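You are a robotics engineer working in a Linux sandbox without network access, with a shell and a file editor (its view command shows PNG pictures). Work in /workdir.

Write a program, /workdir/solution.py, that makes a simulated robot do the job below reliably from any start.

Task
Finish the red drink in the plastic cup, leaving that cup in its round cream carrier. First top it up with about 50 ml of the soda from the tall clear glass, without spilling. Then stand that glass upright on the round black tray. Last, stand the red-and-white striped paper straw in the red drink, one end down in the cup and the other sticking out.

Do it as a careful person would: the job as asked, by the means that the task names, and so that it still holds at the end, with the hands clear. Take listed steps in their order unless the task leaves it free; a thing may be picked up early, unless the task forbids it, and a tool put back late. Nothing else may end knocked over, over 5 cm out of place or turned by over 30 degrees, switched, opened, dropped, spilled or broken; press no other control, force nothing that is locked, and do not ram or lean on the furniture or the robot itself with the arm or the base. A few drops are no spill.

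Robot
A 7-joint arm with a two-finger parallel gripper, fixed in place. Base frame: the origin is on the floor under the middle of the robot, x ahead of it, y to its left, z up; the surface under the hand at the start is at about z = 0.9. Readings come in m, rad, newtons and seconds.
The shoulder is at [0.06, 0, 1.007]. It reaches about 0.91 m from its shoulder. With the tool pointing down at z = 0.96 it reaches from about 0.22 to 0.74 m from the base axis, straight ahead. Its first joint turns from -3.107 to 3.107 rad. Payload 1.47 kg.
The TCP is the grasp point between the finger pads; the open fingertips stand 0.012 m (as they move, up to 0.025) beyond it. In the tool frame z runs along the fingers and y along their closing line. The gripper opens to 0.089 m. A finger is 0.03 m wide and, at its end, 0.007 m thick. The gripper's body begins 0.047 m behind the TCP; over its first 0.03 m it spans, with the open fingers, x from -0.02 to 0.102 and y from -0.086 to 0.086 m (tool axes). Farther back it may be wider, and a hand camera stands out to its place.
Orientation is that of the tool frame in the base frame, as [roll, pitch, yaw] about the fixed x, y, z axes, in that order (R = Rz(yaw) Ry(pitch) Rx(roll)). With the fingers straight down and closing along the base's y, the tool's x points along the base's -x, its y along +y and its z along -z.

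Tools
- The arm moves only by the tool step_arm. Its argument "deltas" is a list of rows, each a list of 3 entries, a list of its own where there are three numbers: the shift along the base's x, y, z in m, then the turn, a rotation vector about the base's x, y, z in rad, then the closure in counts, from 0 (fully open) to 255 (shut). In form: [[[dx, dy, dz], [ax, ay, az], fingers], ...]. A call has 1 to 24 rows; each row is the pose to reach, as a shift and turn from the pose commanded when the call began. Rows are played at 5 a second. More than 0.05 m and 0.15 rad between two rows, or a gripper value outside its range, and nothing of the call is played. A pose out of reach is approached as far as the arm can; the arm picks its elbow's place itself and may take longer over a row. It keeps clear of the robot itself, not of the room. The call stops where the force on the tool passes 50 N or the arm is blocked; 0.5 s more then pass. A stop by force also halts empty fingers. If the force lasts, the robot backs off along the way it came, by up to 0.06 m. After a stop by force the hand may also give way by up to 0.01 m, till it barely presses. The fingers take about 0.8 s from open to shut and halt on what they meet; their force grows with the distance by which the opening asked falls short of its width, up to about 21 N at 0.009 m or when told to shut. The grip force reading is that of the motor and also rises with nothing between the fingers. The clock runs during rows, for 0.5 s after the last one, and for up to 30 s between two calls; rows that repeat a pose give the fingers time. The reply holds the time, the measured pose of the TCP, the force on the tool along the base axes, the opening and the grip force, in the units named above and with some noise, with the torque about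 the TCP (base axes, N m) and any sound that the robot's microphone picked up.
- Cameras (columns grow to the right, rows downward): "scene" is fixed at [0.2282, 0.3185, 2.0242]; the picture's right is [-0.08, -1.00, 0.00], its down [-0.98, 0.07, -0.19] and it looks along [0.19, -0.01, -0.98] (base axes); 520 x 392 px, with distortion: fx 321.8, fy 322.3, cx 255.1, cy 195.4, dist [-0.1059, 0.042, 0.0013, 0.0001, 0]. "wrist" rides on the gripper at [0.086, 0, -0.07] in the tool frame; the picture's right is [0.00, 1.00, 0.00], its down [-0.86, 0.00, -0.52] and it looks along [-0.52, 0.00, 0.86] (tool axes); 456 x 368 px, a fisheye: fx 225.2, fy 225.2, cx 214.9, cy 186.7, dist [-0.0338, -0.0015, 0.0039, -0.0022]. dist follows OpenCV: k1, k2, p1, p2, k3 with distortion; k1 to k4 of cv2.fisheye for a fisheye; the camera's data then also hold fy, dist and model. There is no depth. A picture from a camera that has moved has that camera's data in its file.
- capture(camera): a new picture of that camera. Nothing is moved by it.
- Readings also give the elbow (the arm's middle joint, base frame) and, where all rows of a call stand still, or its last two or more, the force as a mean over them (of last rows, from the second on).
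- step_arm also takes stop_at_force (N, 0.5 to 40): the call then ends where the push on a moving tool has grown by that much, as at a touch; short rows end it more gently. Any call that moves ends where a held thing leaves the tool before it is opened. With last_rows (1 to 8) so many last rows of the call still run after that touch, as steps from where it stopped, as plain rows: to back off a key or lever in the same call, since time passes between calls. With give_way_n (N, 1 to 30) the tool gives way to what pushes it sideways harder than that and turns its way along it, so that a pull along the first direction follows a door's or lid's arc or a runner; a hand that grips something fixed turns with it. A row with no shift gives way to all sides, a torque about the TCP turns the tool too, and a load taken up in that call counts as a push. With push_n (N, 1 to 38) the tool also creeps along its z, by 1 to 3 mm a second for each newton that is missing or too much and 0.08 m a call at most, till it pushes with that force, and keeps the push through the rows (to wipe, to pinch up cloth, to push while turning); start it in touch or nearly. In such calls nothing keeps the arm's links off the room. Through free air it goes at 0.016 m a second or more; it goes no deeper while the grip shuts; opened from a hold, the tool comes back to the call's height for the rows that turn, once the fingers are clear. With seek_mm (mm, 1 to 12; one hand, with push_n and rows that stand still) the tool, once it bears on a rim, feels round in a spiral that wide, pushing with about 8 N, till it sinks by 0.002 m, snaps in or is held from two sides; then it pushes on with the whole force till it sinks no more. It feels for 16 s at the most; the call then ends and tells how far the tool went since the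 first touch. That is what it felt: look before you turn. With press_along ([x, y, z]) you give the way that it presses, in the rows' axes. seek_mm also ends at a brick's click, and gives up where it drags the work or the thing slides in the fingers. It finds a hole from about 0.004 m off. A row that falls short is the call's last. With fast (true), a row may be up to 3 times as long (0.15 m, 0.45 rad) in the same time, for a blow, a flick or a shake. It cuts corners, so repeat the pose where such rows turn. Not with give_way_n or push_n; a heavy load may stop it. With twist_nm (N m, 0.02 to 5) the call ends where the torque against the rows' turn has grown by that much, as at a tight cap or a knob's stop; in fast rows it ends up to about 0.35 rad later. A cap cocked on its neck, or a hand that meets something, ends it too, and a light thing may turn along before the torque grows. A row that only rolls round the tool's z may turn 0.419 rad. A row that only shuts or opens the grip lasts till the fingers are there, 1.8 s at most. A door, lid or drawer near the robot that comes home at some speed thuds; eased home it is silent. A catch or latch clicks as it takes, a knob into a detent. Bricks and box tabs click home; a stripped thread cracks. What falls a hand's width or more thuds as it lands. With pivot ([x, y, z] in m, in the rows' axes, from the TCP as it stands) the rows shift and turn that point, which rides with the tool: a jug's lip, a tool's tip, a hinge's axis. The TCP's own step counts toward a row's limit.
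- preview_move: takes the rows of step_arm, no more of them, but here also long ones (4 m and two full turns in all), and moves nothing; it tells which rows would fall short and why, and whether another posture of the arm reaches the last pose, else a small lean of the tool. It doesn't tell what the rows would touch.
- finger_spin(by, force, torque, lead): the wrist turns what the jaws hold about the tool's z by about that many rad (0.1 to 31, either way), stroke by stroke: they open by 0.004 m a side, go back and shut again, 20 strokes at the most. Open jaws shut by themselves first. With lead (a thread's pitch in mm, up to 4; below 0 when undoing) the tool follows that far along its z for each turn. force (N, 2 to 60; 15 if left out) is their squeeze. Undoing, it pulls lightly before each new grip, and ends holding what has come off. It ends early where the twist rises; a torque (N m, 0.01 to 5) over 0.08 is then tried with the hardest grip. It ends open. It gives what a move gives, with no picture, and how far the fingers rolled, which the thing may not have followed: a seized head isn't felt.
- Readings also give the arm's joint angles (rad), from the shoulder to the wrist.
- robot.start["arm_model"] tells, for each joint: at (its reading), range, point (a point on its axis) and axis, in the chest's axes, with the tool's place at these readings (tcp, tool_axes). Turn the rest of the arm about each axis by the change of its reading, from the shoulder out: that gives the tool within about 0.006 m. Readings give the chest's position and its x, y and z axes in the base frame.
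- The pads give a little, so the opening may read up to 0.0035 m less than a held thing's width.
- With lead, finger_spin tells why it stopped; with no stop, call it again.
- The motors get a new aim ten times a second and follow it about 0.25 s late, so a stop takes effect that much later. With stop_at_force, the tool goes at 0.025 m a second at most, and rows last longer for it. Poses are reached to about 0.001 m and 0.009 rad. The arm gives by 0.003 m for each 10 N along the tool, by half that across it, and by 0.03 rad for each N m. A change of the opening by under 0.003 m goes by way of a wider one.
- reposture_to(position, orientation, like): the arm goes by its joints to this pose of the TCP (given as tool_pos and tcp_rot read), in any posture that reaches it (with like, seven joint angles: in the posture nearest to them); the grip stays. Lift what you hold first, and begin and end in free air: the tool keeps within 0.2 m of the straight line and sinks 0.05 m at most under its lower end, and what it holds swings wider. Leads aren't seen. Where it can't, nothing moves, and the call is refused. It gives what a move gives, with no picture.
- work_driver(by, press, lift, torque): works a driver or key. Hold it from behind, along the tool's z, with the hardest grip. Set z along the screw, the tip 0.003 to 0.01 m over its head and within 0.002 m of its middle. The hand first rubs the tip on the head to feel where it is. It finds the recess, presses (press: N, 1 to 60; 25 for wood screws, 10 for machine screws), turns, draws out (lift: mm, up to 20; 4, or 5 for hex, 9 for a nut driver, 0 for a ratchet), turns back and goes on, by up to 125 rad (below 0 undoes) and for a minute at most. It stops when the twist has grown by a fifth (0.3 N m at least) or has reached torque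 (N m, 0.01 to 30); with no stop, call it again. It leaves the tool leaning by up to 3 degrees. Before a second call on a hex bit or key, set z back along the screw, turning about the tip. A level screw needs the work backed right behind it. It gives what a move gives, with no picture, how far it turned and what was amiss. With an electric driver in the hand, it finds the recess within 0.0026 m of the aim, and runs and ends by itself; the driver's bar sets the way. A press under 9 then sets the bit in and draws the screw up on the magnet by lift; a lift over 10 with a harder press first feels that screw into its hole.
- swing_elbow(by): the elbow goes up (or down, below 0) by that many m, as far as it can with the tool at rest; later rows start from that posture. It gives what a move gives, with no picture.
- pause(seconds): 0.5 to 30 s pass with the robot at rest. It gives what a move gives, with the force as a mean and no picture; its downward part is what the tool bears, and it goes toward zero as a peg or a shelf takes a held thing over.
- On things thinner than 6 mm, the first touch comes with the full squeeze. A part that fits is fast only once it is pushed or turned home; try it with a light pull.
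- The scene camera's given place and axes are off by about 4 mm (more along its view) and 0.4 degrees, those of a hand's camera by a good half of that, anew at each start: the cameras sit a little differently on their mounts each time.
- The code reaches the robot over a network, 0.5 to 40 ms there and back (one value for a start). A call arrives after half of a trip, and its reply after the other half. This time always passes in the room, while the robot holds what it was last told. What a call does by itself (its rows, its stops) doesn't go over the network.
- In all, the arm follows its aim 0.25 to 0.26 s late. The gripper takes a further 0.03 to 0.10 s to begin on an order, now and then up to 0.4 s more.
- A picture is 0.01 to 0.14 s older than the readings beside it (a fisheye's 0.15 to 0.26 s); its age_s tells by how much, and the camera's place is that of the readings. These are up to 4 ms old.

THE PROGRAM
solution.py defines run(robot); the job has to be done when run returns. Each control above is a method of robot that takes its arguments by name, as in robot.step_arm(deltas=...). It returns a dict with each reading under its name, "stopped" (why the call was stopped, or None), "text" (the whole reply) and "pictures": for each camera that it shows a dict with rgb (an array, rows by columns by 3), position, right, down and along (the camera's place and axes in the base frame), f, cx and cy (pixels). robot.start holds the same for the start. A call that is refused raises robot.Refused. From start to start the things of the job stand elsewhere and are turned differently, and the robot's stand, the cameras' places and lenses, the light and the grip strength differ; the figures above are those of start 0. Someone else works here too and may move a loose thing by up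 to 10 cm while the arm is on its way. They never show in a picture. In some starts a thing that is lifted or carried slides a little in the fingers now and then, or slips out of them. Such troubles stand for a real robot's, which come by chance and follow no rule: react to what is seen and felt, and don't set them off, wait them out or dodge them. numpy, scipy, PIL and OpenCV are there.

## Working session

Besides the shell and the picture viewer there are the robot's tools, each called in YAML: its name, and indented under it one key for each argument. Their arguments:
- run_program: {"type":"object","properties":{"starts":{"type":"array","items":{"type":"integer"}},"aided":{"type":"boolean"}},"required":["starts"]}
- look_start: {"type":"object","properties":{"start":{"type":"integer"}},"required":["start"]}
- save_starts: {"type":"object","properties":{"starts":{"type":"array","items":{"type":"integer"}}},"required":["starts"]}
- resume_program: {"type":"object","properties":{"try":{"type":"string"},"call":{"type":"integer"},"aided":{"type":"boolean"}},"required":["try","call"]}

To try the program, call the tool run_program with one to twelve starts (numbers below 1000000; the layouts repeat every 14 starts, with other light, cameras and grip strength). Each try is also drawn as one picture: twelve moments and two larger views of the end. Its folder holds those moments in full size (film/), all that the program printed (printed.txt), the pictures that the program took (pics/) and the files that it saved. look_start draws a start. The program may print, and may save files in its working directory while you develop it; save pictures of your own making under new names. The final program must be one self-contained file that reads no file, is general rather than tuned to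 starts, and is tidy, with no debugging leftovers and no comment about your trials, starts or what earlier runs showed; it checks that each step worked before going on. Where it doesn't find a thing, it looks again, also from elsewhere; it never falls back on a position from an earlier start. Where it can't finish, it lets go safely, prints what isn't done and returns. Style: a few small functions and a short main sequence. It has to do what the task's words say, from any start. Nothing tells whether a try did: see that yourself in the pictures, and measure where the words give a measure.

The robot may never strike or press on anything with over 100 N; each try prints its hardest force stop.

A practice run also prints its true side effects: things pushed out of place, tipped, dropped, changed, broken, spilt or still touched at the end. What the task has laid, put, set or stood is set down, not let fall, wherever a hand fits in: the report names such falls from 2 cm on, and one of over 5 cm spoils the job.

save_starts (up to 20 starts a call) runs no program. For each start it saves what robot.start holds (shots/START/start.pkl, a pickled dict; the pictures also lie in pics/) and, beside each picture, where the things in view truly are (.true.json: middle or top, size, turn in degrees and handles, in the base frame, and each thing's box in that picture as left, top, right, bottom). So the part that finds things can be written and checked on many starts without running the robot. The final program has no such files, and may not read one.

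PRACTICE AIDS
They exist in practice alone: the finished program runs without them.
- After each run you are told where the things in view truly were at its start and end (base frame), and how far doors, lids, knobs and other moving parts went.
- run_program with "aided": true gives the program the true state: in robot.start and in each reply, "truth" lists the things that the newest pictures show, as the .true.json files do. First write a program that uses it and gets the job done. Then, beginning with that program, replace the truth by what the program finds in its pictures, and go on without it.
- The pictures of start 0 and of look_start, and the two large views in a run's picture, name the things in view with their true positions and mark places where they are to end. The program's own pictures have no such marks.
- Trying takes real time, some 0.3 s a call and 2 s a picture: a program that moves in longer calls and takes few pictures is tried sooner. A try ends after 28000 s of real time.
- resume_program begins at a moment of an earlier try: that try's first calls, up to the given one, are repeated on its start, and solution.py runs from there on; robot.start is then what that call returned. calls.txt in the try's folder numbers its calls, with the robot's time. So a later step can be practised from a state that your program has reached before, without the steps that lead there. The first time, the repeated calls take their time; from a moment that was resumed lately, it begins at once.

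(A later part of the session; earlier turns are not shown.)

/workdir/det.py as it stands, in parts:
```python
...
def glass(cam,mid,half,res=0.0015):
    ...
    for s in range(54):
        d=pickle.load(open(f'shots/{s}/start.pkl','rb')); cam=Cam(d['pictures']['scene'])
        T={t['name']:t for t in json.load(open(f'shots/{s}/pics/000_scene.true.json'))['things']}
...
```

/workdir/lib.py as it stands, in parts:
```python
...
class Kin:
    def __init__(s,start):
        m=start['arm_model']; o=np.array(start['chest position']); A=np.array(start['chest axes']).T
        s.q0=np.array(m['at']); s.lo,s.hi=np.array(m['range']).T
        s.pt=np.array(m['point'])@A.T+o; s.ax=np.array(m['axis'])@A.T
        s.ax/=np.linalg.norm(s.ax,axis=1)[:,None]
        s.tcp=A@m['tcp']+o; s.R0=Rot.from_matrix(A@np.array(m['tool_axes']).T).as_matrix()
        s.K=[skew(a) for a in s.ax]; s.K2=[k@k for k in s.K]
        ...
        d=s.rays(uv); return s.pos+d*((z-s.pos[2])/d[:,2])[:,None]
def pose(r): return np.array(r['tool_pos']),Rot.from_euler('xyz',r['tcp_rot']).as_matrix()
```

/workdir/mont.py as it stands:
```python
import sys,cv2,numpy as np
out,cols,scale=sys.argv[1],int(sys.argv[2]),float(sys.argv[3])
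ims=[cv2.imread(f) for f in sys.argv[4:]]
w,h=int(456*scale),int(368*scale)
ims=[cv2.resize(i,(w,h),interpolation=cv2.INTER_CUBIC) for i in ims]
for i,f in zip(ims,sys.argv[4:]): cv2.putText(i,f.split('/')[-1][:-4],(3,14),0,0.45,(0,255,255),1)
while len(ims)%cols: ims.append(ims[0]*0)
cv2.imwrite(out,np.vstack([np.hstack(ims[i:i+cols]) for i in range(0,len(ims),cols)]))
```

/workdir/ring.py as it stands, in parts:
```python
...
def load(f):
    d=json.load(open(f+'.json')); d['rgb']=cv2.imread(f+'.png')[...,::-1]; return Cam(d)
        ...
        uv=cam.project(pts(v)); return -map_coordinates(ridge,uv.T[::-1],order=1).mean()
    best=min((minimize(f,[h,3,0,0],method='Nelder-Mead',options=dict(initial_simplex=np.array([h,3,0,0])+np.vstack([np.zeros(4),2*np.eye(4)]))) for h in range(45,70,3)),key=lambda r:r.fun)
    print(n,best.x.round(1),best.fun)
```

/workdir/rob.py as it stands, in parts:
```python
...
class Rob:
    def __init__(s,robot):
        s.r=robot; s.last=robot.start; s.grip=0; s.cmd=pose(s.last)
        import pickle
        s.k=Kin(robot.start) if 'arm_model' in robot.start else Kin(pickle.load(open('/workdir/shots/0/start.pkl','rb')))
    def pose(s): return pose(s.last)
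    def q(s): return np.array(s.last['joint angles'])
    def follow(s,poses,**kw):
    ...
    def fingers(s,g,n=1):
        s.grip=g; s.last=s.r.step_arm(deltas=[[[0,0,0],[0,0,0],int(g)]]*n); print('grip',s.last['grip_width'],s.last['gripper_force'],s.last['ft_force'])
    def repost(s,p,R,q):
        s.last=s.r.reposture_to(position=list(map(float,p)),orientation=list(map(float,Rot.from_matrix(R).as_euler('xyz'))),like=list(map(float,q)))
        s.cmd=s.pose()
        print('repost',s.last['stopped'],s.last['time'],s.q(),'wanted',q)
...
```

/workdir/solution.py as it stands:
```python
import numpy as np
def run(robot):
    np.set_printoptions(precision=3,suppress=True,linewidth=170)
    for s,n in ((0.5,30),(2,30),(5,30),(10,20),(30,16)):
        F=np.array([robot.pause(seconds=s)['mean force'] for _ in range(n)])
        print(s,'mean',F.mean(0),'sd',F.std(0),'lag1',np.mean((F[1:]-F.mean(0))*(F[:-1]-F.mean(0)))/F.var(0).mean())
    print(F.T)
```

View /workdir/pics/a.png

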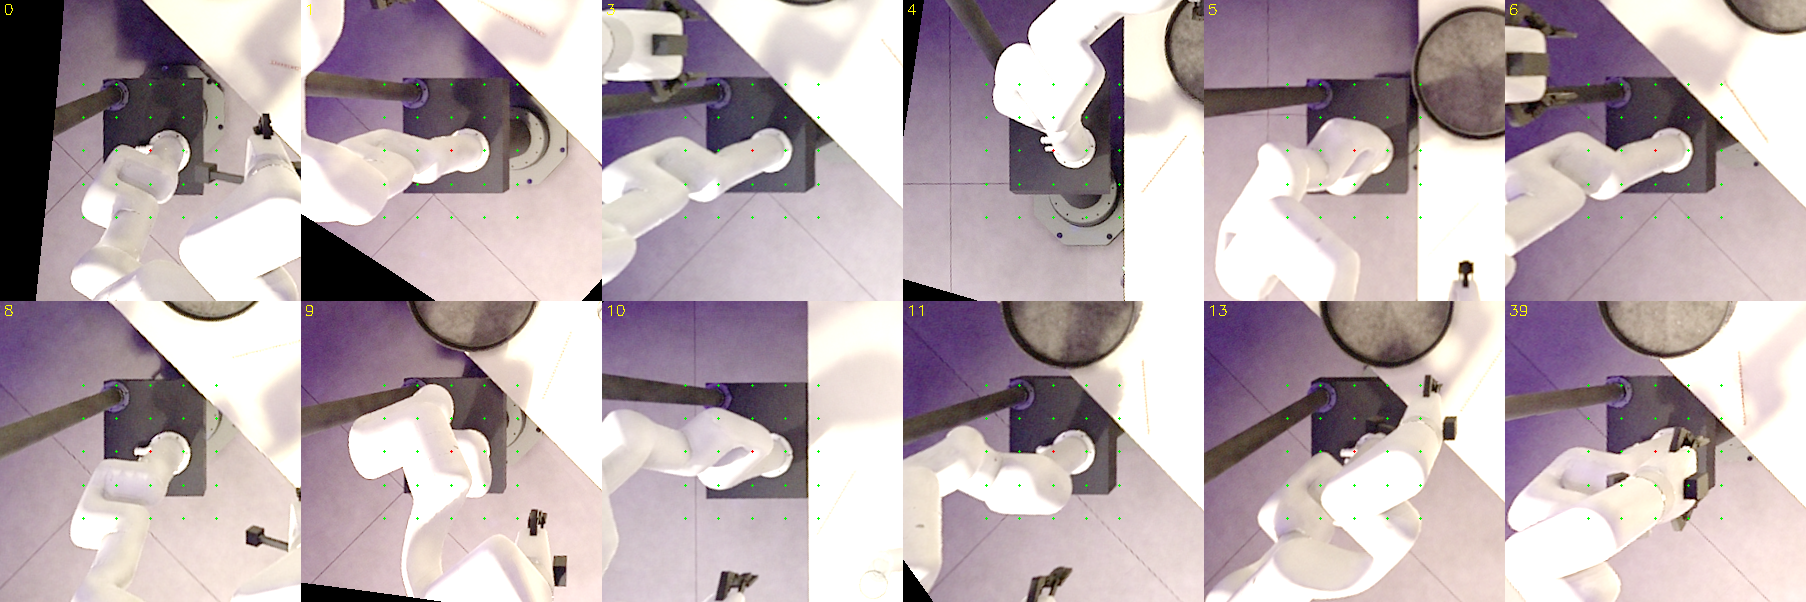

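```bash
cd /workdir
cat > main.py <<'EOF'
"""Top up the red drink with soda, stand the glass on the tray, stand the straw in the drink."""
import cv2
import numpy as np
from scipy.ndimage import gaussian_filter, map_coordinates
from scipy.optimize import minimize
from scipy.spatial.transform import Rotation

# The things, in m; *_RIM and *_FLOOR are heights in the base frame.
COUNTER = 0.9
GLASS_H, GLASS_R = 0.15, 0.0305
CUP_R, CUP_RIM, CUP_FLOOR = 0.044, COUNTER + 0.064, COUNTER - 0.04
TRAY_R, TRAY_RIM, TRAY_FLOOR = 0.175, COUNTER + 0.025, COUNTER + 0.005
STRAW_L, STRAW_R = 0.197, 0.003
SODA_ML, NEWTON_PER_ML, ML_PER_RAD = 50.0, 0.00981, 420.0

# The robot. HAND: spheres (x, y, z, radius) round the open hand, in tool axes.
SHOULDER, MAST = np.array([0.06, 0.0, 0.0]), np.array([-0.10, 0.17, 0.0])
OPENING, FINGERTIP = 0.089, 0.025
HAND = np.array([[0, 0.052, 0, 0.018], [0, -0.052, 0, 0.018], [0, 0.062, -0.045, 0.025],
                 [0, -0.062, -0.045, 0.025], [0, 0.03, -0.085, 0.042], [0, -0.03, -0.085, 0.042],
                 [0, 0, -0.12, 0.056], [0, 0, -0.17, 0.052], [0, 0, -0.23, 0.055],
                 [0.086, 0, -0.075, 0.025]])
# Outline (y, z) of a finger's back while it holds the glass.
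FINGER_BACK = [(0.039, 0.022), (0.043, 0.0), (0.05, -0.018), (0.06, -0.03), (0.073, -0.043),
               (0.075, -0.06), (0.06, -0.09)]

# The holds. A "dip" is how far the fingers point below the level.
GLASS_DIP, GLASS_HOLD, GLASS_AHEAD, GLASS_LIFT = np.radians(13), 0.068, 0.004, 0.05
STRAW_LEAN, STRAW_STUB = np.radians(26), 0.04
LOOK_DIP, STRAIGHT_DOWN, HIGH = np.radians(55), np.pi / 2, COUNTER + 0.3
UP = np.array([0.0, 0.0, 1.0])


class Trouble(Exception):
    """A step did not work out."""


# ---------------------------------------------------------------- geometry

def level(angle):
    return np.array([np.cos(angle), np.sin(angle), 0.0])


def turn(rotvec):
    return Rotation.from_rotvec(rotvec).as_matrix()


def rotvec(matrix):
    return Rotation.from_matrix(matrix).as_rotvec()


def wrap(angle):
    return (angle + np.pi) % (2 * np.pi) - np.pi


def at_height(point, z):
    return np.array([point[0], point[1], z])


def apart(a, b):
    return np.linalg.norm((a - b)[..., :2], axis=-1)


def bearing(point, centre=SHOULDER):
    return np.arctan2(point[1] - centre[1], point[0] - centre[0])


def tool_axes(heading, dip):
    """Fingers along the heading and dipped, the camera's side up and ahead."""
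    z = np.cos(dip) * level(heading) - np.sin(dip) * UP
    x = np.sin(dip) * level(heading) + np.cos(dip) * UP
    return np.column_stack([x, np.cross(z, x), z])


def circle(n):
    return np.array([level(a) for a in np.linspace(0, 2 * np.pi, n, endpoint=False)])


# ---------------------------------------------------------------- the arm

class Chain:
    """The arm's kinematics, to judge poses before going there."""

    def __init__(self, start):
        model, axes = start["arm_model"], np.array(start["chest axes"]).T
        self.zero, (self.low, self.high) = np.array(model["at"]), np.array(model["range"]).T
        self.points = np.array(model["point"] + [model["tcp"]]) @ axes.T + start["chest position"]
        self.axes = np.array(model["axis"]) @ axes.T
        self.tool = axes @ np.array(model["tool_axes"]).T

    def forward(self, q):
        R, points, axes = np.eye(3), [self.points[0]], []
        for i, step in enumerate(turn(self.axes * (q - self.zero)[:, None])):
            axes.append(R @ self.axes[i])
            R = R @ step
            points.append(points[-1] + R @ (self.points[i + 1] - self.points[i]))
        return np.array(points), np.array(axes), R @ self.tool

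    def posture(self, p, R):
        """Joint angles with the elbow on top, or None if the pose is out of reach."""
        swing = wrap(bearing(R[:, 0] + R[:, 2], np.zeros(3)) - bearing(p))
        flat = np.sign(swing) * np.hypot(R[0, 2], R[1, 2])
        q = np.array([bearing(p) - 0.3 * flat, 0.3, 0, 1.9, 1.7 * flat, 1.2, -0.5 * swing - 1.8 * flat])
        for _ in range(40):
            points, axes, now = self.forward(q)
            error = np.r_[p - points[7], 0.3 * rotvec(R @ now.T)]
            if np.linalg.norm(error) < 5e-4:
                return q
            J = np.vstack([np.cross(axes, points[7] - points[:7]).T, 0.3 * axes.T])
            J[:, 2] = 0
            step = J.T @ np.linalg.solve(J @ J.T + 1e-4 * np.eye(6), error)
            q = np.clip(q + step * min(1, 0.4 / np.abs(step).max()), self.low, self.high)
        return None

    def ease(self, p, R, obstacles):
        """Up to 1 for a pose with room to spare, below 0 for one that is impossible."""
        q = self.posture(p, R)
        if q is None:
            return -9.0
        points = self.forward(q)[0]
        centres = np.vstack([p + HAND[:, :3] @ R.T, np.linspace(points[3], points[4], 6)])
        radii = np.r_[HAND[:, 3], np.linspace(0.1, 0.07, 6)]
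        gaps = [np.hypot(np.maximum(apart(centres, spot) - radius, 0), np.maximum(centres[:, 2] - top, 0))
                for spot, radius, top in obstacles + [(MAST, 0.03, 9.0)]]
        joint_room = min((q - self.low).min(), (self.high - q).min(), abs(q[5]) - 0.2, q[3] - 0.4)
        return min(1.0, (np.array(gaps) - radii).min() / 0.025, joint_room / 0.4)


class Arm:
    """Moves to absolute poses, grips, weighs and takes pictures."""

    def __init__(self, robot):
        self.robot, self.state, self.chain = robot, robot.start, Chain(robot.start)
        self.aim, self.closure = self.pose(), 0

    def pose(self):
        return np.array(self.state["tool_pos"]), Rotation.from_euler("xyz", self.state["tcp_rot"]).as_matrix()

    def width(self):
        return self.state["grip_width"]

    def play(self, poses, **options):
        """One call of up to 24 rows; returns why it stopped early, if it did."""
        p0, R0 = self.aim
        rows = [[(p - p0).tolist(), rotvec(R @ R0.T).tolist(), self.closure] for p, R in poses]
        self.state = self.robot.step_arm(deltas=rows, **options)
        (p, R), (goal, axes) = self.pose(), poses[-1]
        short = np.linalg.norm(p - goal) > 0.012 or np.linalg.norm(rotvec(R @ axes.T)) > 0.07
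        stop = self.state["stopped"] or ("it fell short" if short else None)
        self.aim = (p, R) if stop else (goal, axes)
        return stop

    def follow(self, poses):
        for i in range(0, len(poses), 24):
            stop = self.play(poses[i:i + 24])
            if stop:
                raise Trouble(f"the arm stopped: {stop}")

    def move(self, p, R=None, pace=0.025):
        """Go smoothly to a pose, swinging round the shoulder rather than across it."""
        p0, R0 = self.aim
        R = R0 if R is None else R
        swing = bearing(p) - bearing(p0)
        back = turn(-swing * UP)
        shift, twist = back @ (p - SHOULDER) - (p0 - SHOULDER), rotvec(back @ R @ R0.T)
        way = np.linalg.norm(shift) + abs(swing) * max(apart(p, SHOULDER), apart(p0, SHOULDER))
        n = int(1.6 * max(way / pace, (abs(swing) + np.linalg.norm(twist)) / 0.12)) + 1
        self.follow([(SHOULDER + turn(t * swing * UP) @ (p0 - SHOULDER + t * shift),
                      turn(t * swing * UP) @ turn(t * twist) @ R0)
                     for t in (1 - np.cos(np.pi * np.arange(1, n + 1) / n)) / 2])

    def shift(self, by, pace=0.015):
        self.move(self.aim[0] + by, pace=pace)

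    def rise(self, z):
        if self.aim[0][2] < z - 0.005:
            self.move(at_height(self.aim[0], z))

    def fly(self, p, R):
        """With an empty hand: pass high over everything, take the planned posture and come down."""
        self.rise(HIGH - 0.03)
        over = at_height(p, max(p[2], HIGH - 0.03))
        q = self.chain.posture(over, R)
        if q is None:
            raise Trouble("a pose is out of reach")
        if np.abs(q - self.state["joint angles"]).max() > 0.6:
            self.state = self.robot.reposture_to(
                position=over.tolist(), orientation=Rotation.from_matrix(R).as_euler("xyz").tolist(), like=q.tolist())
            self.aim = self.pose()
        else:
            self.move(over, R)
        self.move(p, R)

    def touch_down(self, depth, force):
        """Sink slowly until something bears on the tool; tells whether it did."""
        p, R = self.aim
        poses = [(p - d * UP, R) for d in np.arange(0.001, depth, 0.001)]
        return any(self.play(poses[i:i + 24], stop_at_force=force) for i in range(0, len(poses), 24))

    def grip(self, opening):
        self.closure = int(round(255 * (1 - opening / OPENING)))
        self.play([self.aim] * 2)

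    def weigh(self, seconds):
        """The load on the tool in N, as a mean over that time."""
        parts = int(np.ceil(seconds / 30))
        return -np.mean([self.robot.pause(seconds=seconds / parts)["mean force"][2] for _ in range(parts)])

    def look(self, camera="wrist"):
        self.state = self.robot.pause(seconds=0.5)
        return View(self.robot.capture(camera=camera)["pictures"][camera])


# ---------------------------------------------------------------- seeing

class View:
    """A picture (logarithm of its colours) and the way into it from the base frame."""

    def __init__(self, picture):
        self.image = np.log(picture["rgb"].astype(np.float32) + 10)
        self.position = np.array(picture["position"])
        self.axes = np.array([picture["right"], picture["down"], picture["along"]])
        self.focal, self.centre = [picture["f"], picture["fy"]], [picture["cx"], picture["cy"]]
        self.dist, self.fisheye = picture["dist"], picture["model"] == "fisheye"

    def pixels(self, points):
        x, y, z = np.moveaxis((points - self.position) @ self.axes.T, -1, 0)
        k = self.dist
        if self.fisheye:
            r = np.hypot(x, y) + 1e-9
            angle = np.arctan2(r, z)
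            scale = angle * np.polyval([k[3], k[2], k[1], k[0], 1], np.minimum(angle, 1.4) ** 2) / r
            u, v = x * scale, y * scale
        else:
            x, y = x / z, y / z
            r2 = x * x + y * y
            scale = np.polyval([k[4], k[1], k[0], 1], r2)
            u = x * scale + 2 * k[2] * x * y + k[3] * (r2 + 2 * x * x)
            v = y * scale + 2 * k[3] * x * y + k[2] * (r2 + 2 * y * y)
        return np.stack([u, v], -1) * self.focal + self.centre

    def sample(self, layer, points):
        return map_coordinates(layer, np.moveaxis(self.pixels(points), -1, 0)[::-1], order=1)


class Plan:
    """A view redrawn from above for one height: the whole reach, or closely round a spot."""

    def __init__(self, view, z, near, cell):
        middle, half = (np.array([0.4, 0.05]), 0.8) if near is None else (near, 0.2)
        steps = np.arange(-half, half, cell)
        x, y = np.meshgrid(middle[0] + steps, middle[1] + steps)
        self.points, self.cell = np.dstack([x, y, np.full_like(x, z)]), cell
        uv = view.pixels(self.points).astype(np.float32)
        self.seen = ((uv > 1) & (uv < np.array(view.image.shape[1::-1]) - 2)).all(2)
        self.image = cv2.remap(view.image, uv, None, cv2.INTER_CUBIC, borderMode=cv2.BORDER_REPLICATE)
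        self.grey = self.image.mean(2)

    def beside(self, layer, offset):
        matrix = np.c_[np.eye(2), offset[:2] / self.cell]
        return cv2.warpAffine(layer, matrix, layer.shape[::-1], flags=cv2.INTER_LINEAR | cv2.WARP_INVERSE_MAP,
                              borderMode=cv2.BORDER_REPLICATE)

    def blur(self, layer, size):
        return cv2.GaussianBlur(layer, (0, 0), size / self.cell)

    def best(self, score, least):
        """Index of the best cell within the arm's reach, or None if none scores enough."""
        reach = apart(self.points, SHOULDER)
        score = np.where(self.seen & (reach > 0.17) & (reach < 0.95), score, -9)
        index = np.unravel_index(score.argmax(), score.shape)
        return index if score[index] >= least else None

    def spot(self, score, least):
        index = self.best(score, least)
        return index and at_height(self.points[index], 0.0)


def find_cup(view, near=None):
    """The middle of a red disc."""
    plan = Plan(view, CUP_RIM - 0.027, near, 0.003 if near is None else 0.001)
    red = np.clip((plan.image[..., 0] - plan.image[..., 1] - 0.5) / 0.8, 0, 1)
    score = np.mean([plan.beside(red, 0.015 * u) - plan.beside(red, 0.052 * u) for u in circle(16)], 0)
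    spot = plan.spot(score, 0.5)
    if spot is None:
        return None
    return at_height(plan.points[(red > 0.6) & (apart(plan.points, spot) < 0.06)].mean(0), 0.0)


def find_glass(view, near=None):
    """The middle of a thin dark ring at the rim's height, with plain counter round it."""
    plan = Plan(view, COUNTER + GLASS_H, near, 0.0015 if near is None else 0.001)
    blue, score = plan.image[..., 2].copy(), 0
    for u in circle(32)[:16]:
        flanks = [np.maximum(plan.beside(blue, 0.0035 * v), plan.beside(blue, 0.006 * v)) for v in (u, -u)]
        line = np.clip((np.minimum(*flanks) - blue) / 0.15, -0.5, 1)
        score = score + (plan.beside(line, GLASS_R * u) + plan.beside(line, -GLASS_R * u)) / 32
    busy = np.clip(np.abs(plan.blur(plan.grey, 0.002) - plan.blur(plan.grey, 0.005)) / 0.05, 0, 1)
    score -= 0.5 * np.mean([plan.beside(busy, 0.05 * u) for u in circle(16)], 0)
    return plan.spot(plan.blur(score, 0.0008), 0.3)


def find_tray(view):
    """The middle of a dark disc of the tray's size."""
    plan = Plan(view, TRAY_RIM - 0.005, None, 0.004)
    rings = [[plan.beside(plan.grey, (TRAY_R + d) * u) for u in circle(32)] for d in (0.012, -0.01, -0.055)]
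    score = np.clip((np.array(rings[0]) - np.maximum(rings[1], rings[2])) / 0.5, -0.3, 1).mean(0)
    return plan.spot(plan.blur(score, 0.004), 0.43)


def redness(image):
    return image @ np.float32([1, -2, 1])


def find_straw(view, near=None):
    """Middle and direction of a thin red line of the straw's length, lying on something plain."""
    plan = Plan(view, COUNTER + STRAW_R, near, 0.003 if near is None else 0.0015)
    red, half = plan.blur(redness(plan.image), 0.002), int(STRAW_L / 2 / plan.cell)
    directions, scores = circle(120)[:60], []
    for u in directions:
        across = 0.01 * np.cross(UP, u)
        flanks = plan.beside(red, across), plan.beside(red, -across)
        greys = plan.beside(plan.grey, 1.4 * across), plan.beside(plan.grey, -1.4 * across)
        line = red - (flanks[0] + flanks[1]) / 2 - np.abs(flanks[0] - flanks[1]) / 2
        plain = plan.seen & (np.abs(greys[0] - greys[1]) < 0.4) & (np.minimum(*greys) > 3.3)
        kernel = np.zeros((2 * half + 1,) * 2, np.float32)
        kernel[tuple(np.rint(half + np.outer(u[1::-1], np.arange(-half, half + 1))).astype(int))] = 1
        scores.append(cv2.filter2D(np.clip(line / 0.08, -0.5, 1) * plain, -1, kernel / kernel.sum()))
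    index = plan.best(np.max(scores, 0), 0.55)
    return index and trace_straw(view, plan.points[index], directions[np.argmax([s[index] for s in scores])])


def trace_straw(view, middle, along):
    """Refine a straw's line and its ends."""
    s, t, across = np.arange(-0.13, 0.13, 0.001), np.arange(-0.012, 0.0121, 0.0005), np.cross(UP, along)
    strip = view.sample(redness(view.image), middle + s[:, None, None] * along + t[:, None] * across)
    strip = gaussian_filter(strip - np.median(strip, 1, keepdims=True), (3, 2))
    core = np.abs(s) < 0.07
    slope, offset = np.polyfit(s[core], t[strip[core].argmax(1)], 1)
    profile = map_coordinates(strip, [np.arange(len(s)), (slope * s + offset - t[0]) / 0.0005], order=1)
    profile = np.minimum(profile, 0.7 * np.median(profile[core]))
    centre = s[np.convolve(profile, np.ones(int(STRAW_L / 0.001) + 4), "same").argmax()]
    along = (along + slope * across) / np.hypot(1, slope)
    return at_height(middle + centre * along + offset * across, 0.0), along


def fit_rim(view, R, rim, spread):
    """Fit the glass's rim near `rim`, upright in axes R (ahead, left, up).

    Returns its shift along those axes and its forward lean, or None if no rim is there."""
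    grey = view.image.mean(2)
    dark = np.clip(gaussian_filter(grey, 5) - gaussian_filter(grey, 1.2), -0.3, 0.5)

    def score(v):
        v, ring = np.atleast_2d(v)[:, None, :], GLASS_R * circle(72)
        ahead, lean = ring[:, 0], v[..., 3] * 20
        local = np.stack([v[..., 0] + ahead * np.cos(lean), v[..., 1] + ring[:, 1], v[..., 2] - ahead * np.sin(lean)], -1)
        return view.sample(dark, rim + local @ R.T).mean(1)

    steps = [np.arange(-s, s + 1e-6, step) for s, step in zip(spread, (0.002, 0.002, 0.0015, 0.002))]
    grid = np.stack(np.meshgrid(*steps), -1).reshape(-1, 4)
    seeds = grid[np.argsort(-score(grid))[:4]]
    fits = [minimize(lambda v: -score(v)[0], seed, method="Nelder-Mead", options=dict(
        initial_simplex=seed + np.vstack([np.zeros(4), 0.001 * np.eye(4)]), xatol=3e-5)) for seed in seeds]
    fit = min(fits, key=lambda f: f.fun)
    return fit.x * [1, 1, 1, 20] if -fit.fun > 0.12 else None


# ---------------------------------------------------------------- the job

class Job:
    """What is known of the things and how far the work has come."""

    def __init__(self, robot):
        self.arm = Arm(robot)
        self.cup = self.tray = self.glass = self.side = self.hold = None
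        self.poured = 0.0

    def obstacles(self, glass=True):
        things = [(self.cup, CUP_R, CUP_RIM), (self.tray, TRAY_R, TRAY_RIM),
                  (self.glass if glass else None, GLASS_R + 0.003, TRAY_FLOOR + GLASS_H)]
        return [thing for thing in things if thing[0] is not None]

    def choose(self, poses_for, headings, obstacles):
        """The heading whose poses have most room, earlier ones preferred, and that room."""
        rooms = [min(self.arm.chain.ease(p, R, obstacles) for p, R in poses_for(h)) for h in headings]
        best = int(np.argmax(np.array(rooms) - 0.01 * np.arange(len(rooms))))
        return headings[best], rooms[best]


def slants(spot, side):
    """Headings for coming at a spot from one side, where the wrist is high and free to roll."""
    return bearing(spot) + side * np.radians([50, 43, 57, 36, 64, 29, 72, 22, 80, 15])


def search(job, finder, name):
    """Find a thing with the scene camera; failing that, move the arm and use both cameras."""
    found = finder(job.arm.look("scene"))
    for angle in (-0.7, 0.0, 0.6, 1.1, -0.3, 0.3):
        if found is not None:
            break
        job.arm.fly(at_height(SHOULDER + 0.42 * level(angle), HIGH + 0.05), tool_axes(angle + 0.3, np.radians(70)))
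        found = finder(job.arm.look("scene"))
        found = finder(job.arm.look()) if found is None else found
    if found is None:
        raise Trouble(f"the {name} is nowhere to be seen")
    return found


def look_pose(spot, heading, z):
    """A pose with the hand's camera looking nearly straight down on a spot."""
    return at_height(spot - 0.05 * level(heading), z), tool_axes(heading, LOOK_DIP)


def look_down(job, spot, z):
    headings = np.r_[slants(spot, job.side or 1), slants(spot, -(job.side or 1))]
    for dip in np.radians([55, 42, 30]):
        poses = lambda h: [(at_height(spot - 0.05 * level(h), zz), tool_axes(h, dip)) for zz in (z, HIGH - 0.03)]
        heading, room = job.choose(poses, headings, [])
        if room > 0.3:
            break
    job.arm.fly(*poses(heading)[0])
    return job.arm.look()


def survey(job):
    """Find the tray and the glass roughly and the cup exactly."""
    job.tray, job.glass = search(job, find_tray, "tray"), search(job, find_glass, "glass")
    job.cup = search(job, find_cup, "cup")
    choose_side(job)
    job.cup = find_cup(look_down(job, job.cup, HIGH - 0.04), job.cup)
    if job.cup is None:
        raise Trouble("the cup is not where it seemed")


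class Hold:
    """Where the glass sits in the fingers: its rim ahead of and above the TCP, and the hand's dip."""

    def __init__(self):
        self.rim, self.dip, self.bias = np.array([GLASS_AHEAD, 0, GLASS_HOLD]), GLASS_DIP, np.zeros(4)

    def measure(self, arm, spread):
        view = arm.look()
        p, R = arm.pose()
        R = R @ tool_axes(0, self.dip).T
        return fit_rim(view, R, p + R @ self.rim, spread)

    def update(self, arm):
        """Follow any sliding of the glass in the fingers."""
        change = self.measure(arm, (0.008, 0.004, 0.027, 0.008))
        if arm.width() < 0.05:
            raise Trouble("the glass has left the fingers")
        if change is not None:
            change = (change - self.bias) * [1, 0, 1, 1]
            self.rim = turn([0, -change[3], 0]) @ (self.rim + change[:3])
            self.dip -= change[3]

    def pose(self, foot, heading):
        """The tool's pose that has the glass upright with its foot there."""
        return foot + GLASS_H * UP - turn(heading * UP) @ self.rim, tool_axes(heading, self.dip)

    def pour_pose(self, cup, heading, side, tilt):
        """The glass tilted toward the cup, its lip as low over the cup's middle as there is room for."""
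        toward, roll = level(heading - side * np.pi / 2), turn(side * tilt * level(heading))
        R = roll @ tool_axes(heading, self.dip)
        lip = roll @ (turn(heading * UP) @ self.rim + GLASS_R * toward)
        p = cup - np.interp(tilt, [0, 0.95], [0.085, 0.005]) * toward - lip
        wall = p + lip - np.outer(np.linspace(0, GLASS_H, 16), roll @ UP)
        finger = p + np.array([[x, side * y, z] for x in (-0.017, 0, 0.017) for y, z in FINGER_BACK]) @ R.T
        hull = np.vstack([wall, finger])
        floor = np.interp(apart(hull, cup), [CUP_R + 0.008, CUP_R + 0.035], [CUP_RIM + 0.012, COUNTER + 0.03])
        return p + UP * max((floor - hull[:, 2]).max(), COUNTER + GLASS_LIFT - wall[-1, 2]), R


def stand_heading(job, spot, side):
    """The best heading for taking or leaving the glass at a spot, and its room."""
    def poses(heading):
        p, R = Hold().pose(at_height(spot, COUNTER), heading)
        return [(p, R), (p - 0.08 * level(heading), R)]
    return job.choose(poses, slants(spot, side), job.obstacles(glass=False))


def pour_heading(job, side):
    poses = lambda heading: [Hold().pour_pose(job.cup, heading, side, tilt) for tilt in (0, 1.45)]
    return job.choose(poses, slants(job.cup, side), [(job.tray, TRAY_R, TRAY_RIM)])


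def choose_side(job):
    """The hand keeps to one side of the glass from taking it to leaving it."""
    def room(side):
        return min(stand_heading(job, job.glass, side)[1], pour_heading(job, side)[1], stand_heading(job, job.tray, side)[1])
    job.side = 1 if room(1) > room(-1) - 0.2 else -1


def take_glass(job):
    arm, hold = job.arm, Hold()
    job.glass = search(job, find_glass, "glass")
    for _ in range(3):
        seen, job.glass = job.glass, find_glass(look_down(job, job.glass, HIGH - 0.04), job.glass)
        if job.glass is None:
            raise Trouble("the glass is not where it seemed")
        if apart(seen, job.glass) < 0.03:
            break
    choose_side(job)
    heading, room = stand_heading(job, job.glass, job.side)
    if room < 0:
        raise Trouble("there is no room for the hand at the glass")
    p, R = hold.pose(at_height(job.glass, COUNTER), heading)
    ahead, rim = level(heading), at_height(job.glass, COUNTER + GLASS_H)
    arm.fly(p - 0.08 * ahead + 0.19 * UP, tool_axes(heading, np.radians(30)))
    arm.move(p - 0.08 * ahead + 0.02 * UP, R)
    off = fit_rim(arm.look(), turn(heading * UP), rim, (0.012, 0.008, 0.006, 0))
    if off is None or abs(off[0]) > 0.012 or abs(off[1]) > 0.007:
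        raise Trouble("the glass has been moved")
    arm.move(p, R, pace=0.012)
    off = hold.measure(arm, (0.012, 0.008, 0.006, 0))
    if off is None or abs(off[0]) > 0.01 or abs(off[1]) > 0.007:
        arm.shift(-0.08 * ahead)
        raise Trouble("the glass is not between the fingers")
    arm.grip(0)
    job.hold, hold.bias = hold, hold.measure(arm, (0.012, 0.008, 0.006, 0))
    if hold.bias is None or not 0.055 < arm.width() < 0.068:
        hold.bias = np.zeros(4)
        raise Trouble("the glass is not gripped well")
    arm.shift(GLASS_LIFT * UP, pace=0.01)
    hold.update(arm)


def carry_glass(job, p, R):
    """Carry the glass upright to a pose, passing round the cup on the robot's side."""
    arm = job.arm
    start = arm.aim[0]
    way = np.linspace(start, p, 30)
    if apart(way, job.cup).min() < min(0.105, apart(start, job.cup), apart(p, job.cup)) - 0.005:
        arm.shift(0.045 * UP)
        arm.move(p + 0.045 * UP, R)
    arm.move(p, R)
    job.hold.update(arm)


def pour(job):
    """Tilt the glass bit by bit, weighing it, until it is lighter by the soda asked for."""
    arm, hold = job.arm, job.hold
    heading, tilt = pour_heading(job, job.side)[0], 0.0

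    def tilt_to(goal, step):
        nonlocal tilt
        angles = np.linspace(tilt, goal, int(abs(goal - tilt) / step) + 2)
        arm.move(*hold.pour_pose(job.cup, heading, job.side, tilt), pace=0.008)
        tilt = goal
        arm.follow([hold.pour_pose(job.cup, heading, job.side, a) for a in angles[1:]])

    carry_glass(job, *hold.pour_pose(job.cup, heading, job.side, 0))
    full = arm.weigh(120) + job.poured * NEWTON_PER_ML
    poured = lambda seconds: (full - arm.weigh(seconds)) / NEWTON_PER_ML
    hold.update(arm)
    tilt_to(np.radians(55), 0.05)
    hold.update(arm)
    while tilt < 1.6 and (poured(6) < job.poured + 12 or poured(20) < job.poured + 12):
        tilt_to(tilt + np.radians(2.5), 0.015)
        hold.update(arm)
    job.poured = poured(40)
    for _ in range(5):
        missing = SODA_ML - job.poured
        if missing < 2.5 or tilt > 1.6:
            break
        tilt_to(tilt + (missing - 8 if missing > 18 else missing) / ML_PER_RAD, 0.008)
        hold.update(arm)
        arm.weigh(6)
        job.poured = poured(60)
    tilt_to(0.0, 0.05)
    hold.update(arm)
    print(f"poured about {job.poured:.0f} ml")


def set_down(job, spot, floor, heading):
    """Stand the held glass upright at a spot and draw the hand away."""
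    arm, hold = job.arm, job.hold
    arm.move(*hold.pose(at_height(spot, floor + 0.025), heading), pace=0.012)
    hold.update(arm)
    arm.move(*hold.pose(at_height(spot, floor + 0.007), heading), pace=0.008)
    if not arm.touch_down(0.03, 3.0):
        raise Trouble("the glass finds nothing to stand on")
    arm.grip(OPENING)
    job.hold, job.glass = None, spot
    arm.shift(-0.08 * level(heading) + 0.01 * UP)


def glass_to_tray(job):
    arm = job.arm
    for _ in range(3):
        seen = find_tray(arm.look("scene"))
        job.tray = job.tray if seen is None else seen
        if apart(arm.aim[0], job.tray) < 0.03:
            break
        heading = stand_heading(job, job.tray, job.side)[0]
        carry_glass(job, *job.hold.pose(at_height(job.tray, COUNTER + GLASS_LIFT + 0.005), heading))
    set_down(job, job.tray, TRAY_FLOOR, heading)
    arm.look()
    arm.rise(HIGH - 0.03)
    arm.look()


def straw_grasp(job, middle, along):
    """The pose that has the fingertips on the counter astride the straw, near one of its ends."""
    pose = lambda h: (at_height(middle + (STRAW_L / 2 - STRAW_STUB) * level(h), COUNTER + FINGERTIP),
                      tool_axes(h, STRAIGHT_DOWN))
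    ends = sorted(bearing(along, np.zeros(3)) + np.array([0, np.pi]), key=lambda h: abs(wrap(h - bearing(middle))))
    return pose(job.choose(lambda h: [pose(h)], ends, job.obstacles())[0])


def take_straw(job):
    arm = job.arm
    middle, along = search(job, find_straw, "straw")
    for _ in range(4):
        p, R = straw_grasp(job, middle, along)
        arm.fly(at_height(middle - 0.02 * R[:, 0], COUNTER + 0.17), R)
        seen, found = middle, find_straw(arm.look(), middle)
        if found is None:
            raise Trouble("the straw is not where it seemed")
        middle, along = found
        if apart(seen, middle) < 0.03 and abs(along @ R[:, 0]) > 0.97:
            break
    p, R = straw_grasp(job, middle, along)
    arm.grip(0.03)
    arm.move(p + 0.06 * UP, R)
    arm.look()
    arm.move(p + 0.006 * UP, R, pace=0.012)
    if not arm.touch_down(0.015, 3.0):
        raise Trouble("the fingers do not find the counter")
    arm.shift(0.001 * UP)
    arm.look()
    arm.grip(0.001)
    arm.look()
    arm.shift(0.04 * UP, pace=0.01)
    arm.look()


def straw_to_cup(job):
    arm = job.arm

    def pose(heading, depth):
        R = tool_axes(heading, STRAW_LEAN)
        tip = at_height(job.cup - 0.016 * level(heading), CUP_FLOOR + 0.006) + depth * R[:, 0]
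        return tip + R @ [STRAW_L - STRAW_STUB, 0, STRAW_R + 0.001 - FINGERTIP], R

    heading = job.choose(lambda h: [pose(h, 0), pose(h, 0.13)], np.r_[slants(job.cup, 1), slants(job.cup, -1)], job.obstacles()[1:])[0]
    swing = heading - bearing(job.cup)
    arm.rise(COUNTER + 0.22)
    p = arm.aim[0]
    arm.move(p, tool_axes(bearing(p) + swing, STRAIGHT_DOWN))
    arm.look()
    arm.move(*pose(heading, 0.14))
    arm.look()
    arm.look("scene")
    for depth in (0.1, 0.05, 0.0):
        arm.move(*pose(heading, depth), pace=0.01)
    arm.look()
    arm.grip(0.03)
    arm.look()
    arm.shift(-0.06 * arm.aim[1][:, 2])
    arm.grip(OPENING)
    arm.look()
    arm.rise(HIGH)
    arm.look()


def run(robot):
    job = Job(robot)
    survey(job)
    take_glass(job)
    pour(job)
    glass_to_tray(job)
    take_straw(job)
    straw_to_cup(job)
EOF
cat > dbg.py <<'EOF'


# ======== dev hooks
np.set_printoptions(precision=3,suppress=True,linewidth=200)
import sys as _sys
_T={}
def _who(n=2):
    f=_sys._getframe(n); names=[]
    while f and f.f_code.co_name!='run':
        if f.f_code.co_name not in ('follow','move','shift','play','_play','<genexpr>','<lambda>','_look','_w'): names.append(f.f_code.co_name)
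        f=f.f_back
    return '/'.join(names[:2][::-1])
_p=Arm.play
def _play(self,poses,**o):
    r=_p(self,poses,**o); s=self.state
    F=np.array(s['ft_force'])
    if r or np.abs(F[:2]).max()>2 or F[2]>2 or F[2]<-6: print(' !play',s['time'],_who(),r,'F',F,'p',s['tool_pos'],'w',s['grip_width'])
    return r
Arm.play=_play
class _R:
    def __init__(s,r): s._r=r; s.n=0
    def __getattr__(s,k):
        a=getattr(s._r,k)
        if k in('start','Refused'): return a
        def f(**kw):
            s.n+=1; r=a(**kw)
            if k=='capture':
                _T.clear(); _T.update({t['name']:t for t in r.get('truth',[])})
            if k=='reposture_to': print(' repost',r['time'],np.array(r['joint angles']),'like',np.array(kw['like']),r['stopped'])
            return r
        return f
_l=Arm.look
def _look(self,camera='wrist'):
    v=_l(self,camera); s=self.state
    tt=' '.join(f"{n[-5:]}{_T[n]['centre']}t{_T[n]['tilt']}" for n in ('tall glass','paper straw') if n in _T and (n=='paper straw')==('straw' in _who()))
    print(f" look#{self.robot.n} {s['time']} {_who()} {camera} p{s['tool_pos']} q{np.round(s['joint angles'],1)} w{s['grip_width']} {tt}")
    return v
Arm.look=_look
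def _wrapf(name):
    f=globals()[name]
    def _w(*a,**k):
        r=f(*a,**k); print('   ',name,'->',r); return r
    globals()[name]=_w
for _n in ('find_cup','find_glass','find_tray','find_straw','fit_rim'): _wrapf(_n)
_wg=Arm.weigh
def _weigh(self,t):
    r=_wg(self,t); print(f'    weigh {t} {r:.3f}'); return r
Arm.weigh=_weigh
_run=run
def run(robot): _run(_R(robot))
EOF
echo 'cat main.py dbg.py > solution.py' > mk.sh; chmod +x mk.sh; ./mk.sh
cat > t1.py <<'EOF'
from main import *
import pickle,json,time,types
np.set_printoptions(precision=2,suppress=True,linewidth=200)
for s in range(14):
    d=pickle.load(open(f'shots/{s}/start.pkl','rb')); job=Job(types.SimpleNamespace(start=d)); v=View(d['pictures']['scene'])
    t0=time.time()
    job.cup,job.glass,job.tray=find_cup(v),find_glass(v),find_tray(v); st=find_straw(v)
    if job.glass is None: print(s,'no glass'); continue
    out=[]
    for side in (1,-1):
        for (h,r),spot in ((stand_heading(job,job.glass,side),job.glass),(pour_heading(job,side),job.cup),(stand_heading(job,job.tray,side),job.tray)):
            out.append('%4.0f:%5.2f'%(np.degrees(h-bearing(spot)),r))
    job.glass=job.tray
    p,R=straw_grasp(job,*st)
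    print(s,*out,job.arm.chain.posture(p,R),'%.2f'%job.arm.chain.ease(p,R,job.obstacles()),'%.1f'%(time.time()-t0))
for t in range(0,91,10):
    h=Hold(); p,R=h.pour_pose(job.cup,0,1,np.radians(t)); a=(p+R@tool_axes(0,h.dip).T@(h.rim+[0,-GLASS_R,0]))
    h.rim[2]=0.05; p2,R=h.pour_pose(job.cup,0,1,np.radians(t)); b=(p2+R@tool_axes(0,h.dip).T@(h.rim+[0,-GLASS_R,0]))
    print(t,(a-job.cup)*1000,p[2],(b-job.cup)*1000)
EOF
python3 t1.py
```

```text
0   50: 1.00   50: 1.00   50: 1.00  -50: 1.00  -50: 1.00  -29: 1.00 [0.49 0.13 0.   2.01 0.   1.   0.74] 1.00 3.6
1   50: 1.00   50: 1.00   50: 1.00  -50: 1.00  -50: 1.00  -50: 1.00 [ 1.27 -0.17  0.    2.35  0.    0.96 -1.4 ] 1.00 3.4
2   50: 1.00   50: 1.00   50: 1.00  -50: 1.00  -50: 1.00  -36: 1.00 [ 1.19 -0.13  0.    2.31  0.    0.96 -1.14] 1.00 3.3
3   36: 1.00   50: 1.00   50: 1.00  -50: 1.00  -50: 1.00  -36: 1.00 [ 0.41  0.19  0.    1.93 -0.    1.02  1.31] 1.00 3.7
4   50: 1.00   50: 1.00   50: 1.00  -50: 1.00  -50: 1.00  -50: 1.00 [-0.12 -0.53  0.    2.66  0.    1.02 -1.03] 1.00 3.4
5   50: 1.00   50: 1.00   50: 1.00  -50: 1.00  -50: 1.00  -50: 1.00 [-0.45 -0.49  0.    2.63 -0.    1.   -1.26] 0.85 3.4
6   43: 1.00   50: 1.00   50: 1.00  -50: 1.00  -50: 1.00  -50: 1.00 [ 0.26 -0.46  0.    2.61 -0.    1.    1.22] 1.00 3.7
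7   50: 1.00   50: 1.00   50: 1.00  -50: 1.00  -50: 1.00  -36: 1.00 [ 0.48 -0.02  0.    2.19  0.    0.97  0.98] 1.00 3.8
8   50: 1.00   50: 1.00   50: 1.00  -50: 1.00  -50: 1.00  -29: 1.00 [0.75 0.08 0.   2.08 0.   0.99 0.51] 1.00 3.4
9   50: 1.00   50: 1.00   50: 1.00  -50: 1.00  -50: 1.00  -15: 0.50 [ 0.83 -0.09  0.    2.26  0.    0.96 -0.34] 1.00 3.5
10   50: 1.00   50: 1.00   50: 1.00  -50: 1.00  -50: 1.00  -50: 1.00 [-0.26 -0.68  0.    2.75 -0.    1.07 -1.3 ] 0.19 3.4
11 no glass
12   50: 1.00   50: 1.00   50: 1.00  -50: 1.00  -50: 1.00  -36: 1.00 [ 0.44  0.13  0.    2.   -0.    1.   -0.4 ] 1.00 3.8
13   50: 1.00   50: 1.00   50: 1.00  -50: 1.00  -50: 1.00  -15: 0.46 [ 0.69  0.05  0.    2.11 -0.    0.98 -0.29] 1.00 3.4
0 [   0.   85. 1100.] 1.032 [   0.   85. 1100.]
10 [   0.     70.3  1097.72] 1.0360505051658426 [   0.     70.3  1097.72]
20 [   0.     55.6  1090.95] 1.0374864092758775 [   0.     55.6  1090.95]
30 [   0.     40.91 1079.9 ] 1.036264083110324 [   0.     40.91 1079.9 ]
40 [   0.     26.21 1064.91] 1.0324206664311957 [   0.     26.21 1064.91]
50 [   0.     11.51 1046.42] 1.026072939509425 [   0.     11.51 1046.42]
60 [   0.      5.   1033.69] 1.0261012612571965 [   0.      5.   1032.97]
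70 [   0.      5.   1030.22] 1.035623915051338 [   0.     5.  1026.4]
80 [   0.      5.   1016.25] 1.0344787889974882 [   0.      5.   1021.98]
90 [  0.     5.   999.92] 1.0304221712568162 [   0.     5.  1018.5]
```

run_program:
  starts: [0]
  aided: true

```text
start 0: the program ran to its end; ended at 528 s after 176 calls; force stops 0; side effects: none; picture: runs/009_start0/film.png
truly, at the start (base frame, m): tall glass middle [0.546, 0.437, 0.975], turned -32.0 degrees; red cup middle [0.709, 0.204, 0.911], turned -44.0 degrees; tray top [0.235, 0.618, 0.905], turned 147.0 degrees; paper straw middle [0.443, 0.25, 0.903], turned 166.0 degrees
truly, at the end (base frame, m): tall glass middle [0.228, 0.621, 0.979], turned -3.0 degrees; red cup middle [0.709, 0.204, 0.911], turned -44.0 degrees; tray top [0.234, 0.618, 0.904], turned 147.0 degrees; paper straw middle [0.721, 0.228, 0.948], turned -113.0 degrees; lane one cup carrier middle [0.708, 0.205, 0.836], slid to 0.587 (shut 0.0, open 0.587)
truly, parts that move: lane one cup carrier slides from 0 (shut) to 587 (open) mm: 587 at the start, 587 to 587 on the way, 587 at the end
[0.443, 0.25, 0.903]t0
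    find_straw -> (array([0.51 , 0.229, 0.   ]), array([-0.958,  0.288,  0.   ]))
 repost 460.8 [ 0.44   0.241  0.009  1.15  -0.005  1.751 -2.403] like [ 0.444  0.236  0.     1.155 -0.     1.75  -2.405] None
 look#132 464.5 take_straw wrist p[0.5286, 0.2229, 1.0699] q[ 0.4  0.1  0.   1.6  0.   1.4 -2.4] w0.0884 straw[0.443, 0.25, 0.903]t0
    find_straw -> (array([0.466, 0.247, 0.   ]), array([-0.973,  0.23 ,  0.   ]))
 repost 471.6 [ 0.592  0.003 -0.01   1.452 -0.002  1.686  0.81 ] like [ 0.577  0.003  0.     1.451 -0.     1.688  0.81 ] None
 look#137 474.6 take_straw wrist p[0.4459, 0.2513, 1.07] q[ 0.6 -0.1 -0.   1.8 -0.   1.4  0.8] w0.0884 straw[0.443, 0.25, 0.903]t0
    find_straw -> (array([0.443, 0.251, 0.   ]), array([-0.969,  0.245,  0.   ]))
 look#141 480.4 take_straw wrist p[0.5002, 0.2351, 0.985] q[ 0.5  0.1 -0.   1.9  0.   1.2  0.7] w0.03 straw[0.443, 0.25, 0.903]t0
 !play 485.0 take_straw/touch_down stopped in row 10: the force on the tool changed by as much as was asked; the commanded pose now lies on the row's line, as far along as the tool got F [-0.5 -0.1  0.3] p [0.5006, 0.2358, 0.925] w 0.03
 look#146 486.7 take_straw wrist p[0.5002, 0.2355, 0.9261] q[ 0.5  0.1 -0.   2.   0.   1.   0.7] w0.03 straw[0.443, 0.25, 0.903]t0
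 look#149 489.1 take_straw wrist p[0.5002, 0.2355, 0.9261] q[ 0.5  0.1 -0.   2.   0.   1.   0.7] w0.006 straw[0.442, 0.25, 0.903]t5
 look#152 492.1 take_straw wrist p[0.5, 0.236, 0.9659] q[ 0.5  0.1 -0.   1.9  0.   1.1  0.7] w0.006 straw[0.442, 0.251, 0.943]t5
 look#156 500.8 straw_to_cup wrist p[0.4997, 0.2351, 1.1201] q[ 0.4  0.1  0.1  1.5 -0.   1.6 -0.9] w0.006 straw[0.487, 0.177, 1.097]t5
 look#159 506.6 straw_to_cup wrist p[0.7472, 0.2902, 1.1423] q[ 0.1  0.5  0.2  1.2  1.1  0.9 -1.5] w0.0059 straw[0.745, 0.286, 1.078]t65
 look#161 507.7 straw_to_cup scene p[0.7473, 0.2902, 1.1423] q[ 0.1  0.5  0.2  1.2  1.1  0.9 -1.5] w0.0059 straw[0.745, 0.286, 1.078]t65
 look#166 516.6 straw_to_cup wrist p[0.7236, 0.2341, 1.0164] q[ 0.   0.5  0.2  1.6  1.3  0.9 -1.9] w0.0059 straw[0.721, 0.23, 0.952]t65
 look#169 519.0 straw_to_cup wrist p[0.7233, 0.2341, 1.0151] q[ 0.   0.5  0.2  1.6  1.3  0.9 -1.9] w0.0298 straw[0.721, 0.228, 0.948]t60
 look#173 524.1 straw_to_cup wrist p[0.7013, 0.1842, 1.0424] q[-0.1  0.4  0.1  1.7  1.3  1.  -1.9] w0.0888 straw[0.721, 0.228, 0.948]t60
 look#176 527.9 straw_to_cup wrist p[0.7016, 0.1837, 1.2002] q[-0.1  0.3  0.1  1.4  1.1  1.1 -1.5] w0.0888 straw[0.721, 0.228, 0.948]t60
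```

```bash
cd /workdir; grep -n "" runs/009_start0/printed.txt | cut -c1-175 | sed 's/ q\[[^]]*\]//' | head -82 | grep -v "look#.*update/measure" ; ls runs/009_start0/pics | grep png | tail -18 | tr '\n' ' '; python3 mont.py pics/a.png 4 1.0 $(ls runs/009_start0/pics/*.png | tail -n 18 | sed -n '1,3p;5,11p;13,18p')
```

```text
1: look#2 1.1 survey/search scene p[0.2941, 0.1272, 1.2962] w0.0887 glass[0.546, 0.437, 0.975]t0
2:    find_tray -> [0.228 0.618 0.   ]
3: look#4 2.6 survey/search scene p[0.2941, 0.1272, 1.2962] w0.0887 glass[0.546, 0.437, 0.975]t0
4:    find_glass -> [0.54  0.436 0.   ]
5: look#6 6.2 survey/search scene p[0.2941, 0.1272, 1.2962] w0.0887 glass[0.546, 0.437, 0.975]t0
6:    find_cup -> [0.708 0.203 0.   ]
7: repost 10.4 [ 0.052  0.41   0.014  1.096  0.545  1.37  -1.152] like [ 0.059  0.41   0.     1.096  0.554  1.372 -1.155] None
8: look#10 12.9 survey/look_down wrist p[0.6894, 0.1565, 1.1603] w0.0887 glass[0.546, 0.437, 0.975]t0
9:    find_cup -> [0.711 0.203 0.   ]
10: look#12 14.1 take_glass/search scene p[0.6894, 0.1565, 1.1602] w0.0887 glass[0.546, 0.437, 0.975]t0
11:    find_glass -> [0.54  0.436 0.   ]
12: look#17 23.9 take_glass/look_down wrist p[0.5426, 0.3845, 1.1598] w0.0887 glass[0.546, 0.437, 0.975]t0
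13:    find_glass -> [0.548 0.435 0.   ]
14: look#23 32.5 take_glass wrist p[0.552, 0.3507, 1.0021] w0.0887 glass[0.546, 0.437, 0.975]t0
15:    fit_rim -> [ 0.    -0.    -0.003 -0.001]
16: look#26 37.8 take_glass/measure wrist p[0.5497, 0.4307, 0.9817] w0.0887 glass[0.546, 0.437, 0.975]t0
17:    fit_rim -> [ 0.002  0.001 -0.003 -0.012]
18: !play 39.6 take_glass/grip None F [-3.   1.3  2.3] p [0.5492, 0.431, 0.9821] w 0.0609
19: look#29 40.6 take_glass/measure wrist p[0.5492, 0.431, 0.9821] w0.0609 glass[0.549, 0.437, 0.975]t0
20:    fit_rim -> [ 0.002 -0.003 -0.004 -0.016]
22:    fit_rim -> [ 0.002 -0.003 -0.003 -0.018]
24:    fit_rim -> [ 0.003 -0.003 -0.004 -0.011]
25:    weigh 120 4.020
27:    fit_rim -> [ 0.003 -0.002 -0.004 -0.016]
29:    fit_rim -> [ 0.003 -0.002 -0.003 -0.029]
30:    weigh 6 4.040
32:    fit_rim -> [ 0.003 -0.002 -0.004 -0.017]
33:    weigh 6 3.940
35:    fit_rim -> [ 0.002 -0.002 -0.003 -0.012]
36:    weigh 6 4.060
38:    fit_rim -> [ 0.002 -0.002 -0.004 -0.023]
39:    weigh 6 3.980
41:    fit_rim -> [ 0.002 -0.002 -0.003 -0.019]
42:    weigh 6 4.100
44:    fit_rim -> [ 0.003 -0.002 -0.003 -0.006]
45:    weigh 6 3.990
47:    fit_rim -> [ 0.002 -0.002 -0.004 -0.021]
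48:    weigh 6 4.000
50:    fit_rim -> [ 0.002 -0.002 -0.003 -0.009]
51:    weigh 6 4.030
53:    fit_rim -> [ 0.003 -0.002 -0.004 -0.02 ]
54:    weigh 6 3.940
56:    fit_rim -> [ 0.003 -0.002 -0.004 -0.009]
57:    weigh 6 3.710
58:    weigh 20 3.620
59:    weigh 40 3.715
61:    fit_rim -> [ 0.002 -0.002 -0.003 -0.021]
62:    weigh 6 3.600
63:    weigh 60 3.515
65:    fit_rim -> [-0.    -0.002 -0.011 -0.065]
66:poured about 51 ml
67: look#108 425.6 glass_to_tray scene p[0.6032, 0.242, 1.0302] w0.0609 glass[0.606, 0.248, 1.018]t2
68:    find_tray -> [0.228 0.618 0.   ]
70:    fit_rim -> [ 0.002 -0.002 -0.004 -0.018]
71: look#114 437.7 glass_to_tray scene p[0.2327, 0.6131, 1.0431] w0.0609 glass[0.229, 0.618, 1.03]t1
72:    find_tray -> [0.228 0.618 0.   ]
74:    fit_rim -> [ 0.002 -0.002 -0.003 -0.001]
75: !play 445.1 set_down/touch_down stopped in row 11: the force on the tool changed by as much as was asked; the commanded pose now lies on the row's line, as far along as th
76: look#123 450.5 glass_to_tray wrist p[0.2759, 0.5491, 1.0026] w0.0884 glass[0.228, 0.621, 0.979]t0
77: look#126 454.3 glass_to_tray wrist p[0.2764, 0.5493, 1.1703] w0.0884 glass[0.228, 0.621, 0.979]t0
78: look#128 455.4 take_straw/search scene p[0.2764, 0.5493, 1.1703] w0.0884 straw[0.443, 0.25, 0.903]t0
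79:    find_straw -> (array([0.51 , 0.229, 0.   ]), array([-0.958,  0.288,  0.   ]))
80: repost 460.8 [ 0.44   0.241  0.009  1.15  -0.005  1.751 -2.403] like [ 0.444  0.236  0.     1.155 -0.     1.75  -2.405] None
81: look#132 464.5 take_straw wrist p[0.5286, 0.2229, 1.0699] w0.0884 straw[0.443, 0.25, 0.903]t0
82:    find_straw -> (array([0.466, 0.247, 0.   ]), array([-0.973,  0.23 ,  0.   ]))
136_scene.png 139_wrist.png 145_wrist.png 148_wrist.png 150_scene.png 154_wrist.png 159_wrist.png 164_wrist.png 169_wrist.png 172_wrist.png 175_wrist.png 179_wrist.png 183_wrist.png 185_scene.png 190_wrist.png 193_wrist.png 197_wrist.png 200_wrist.png 
```

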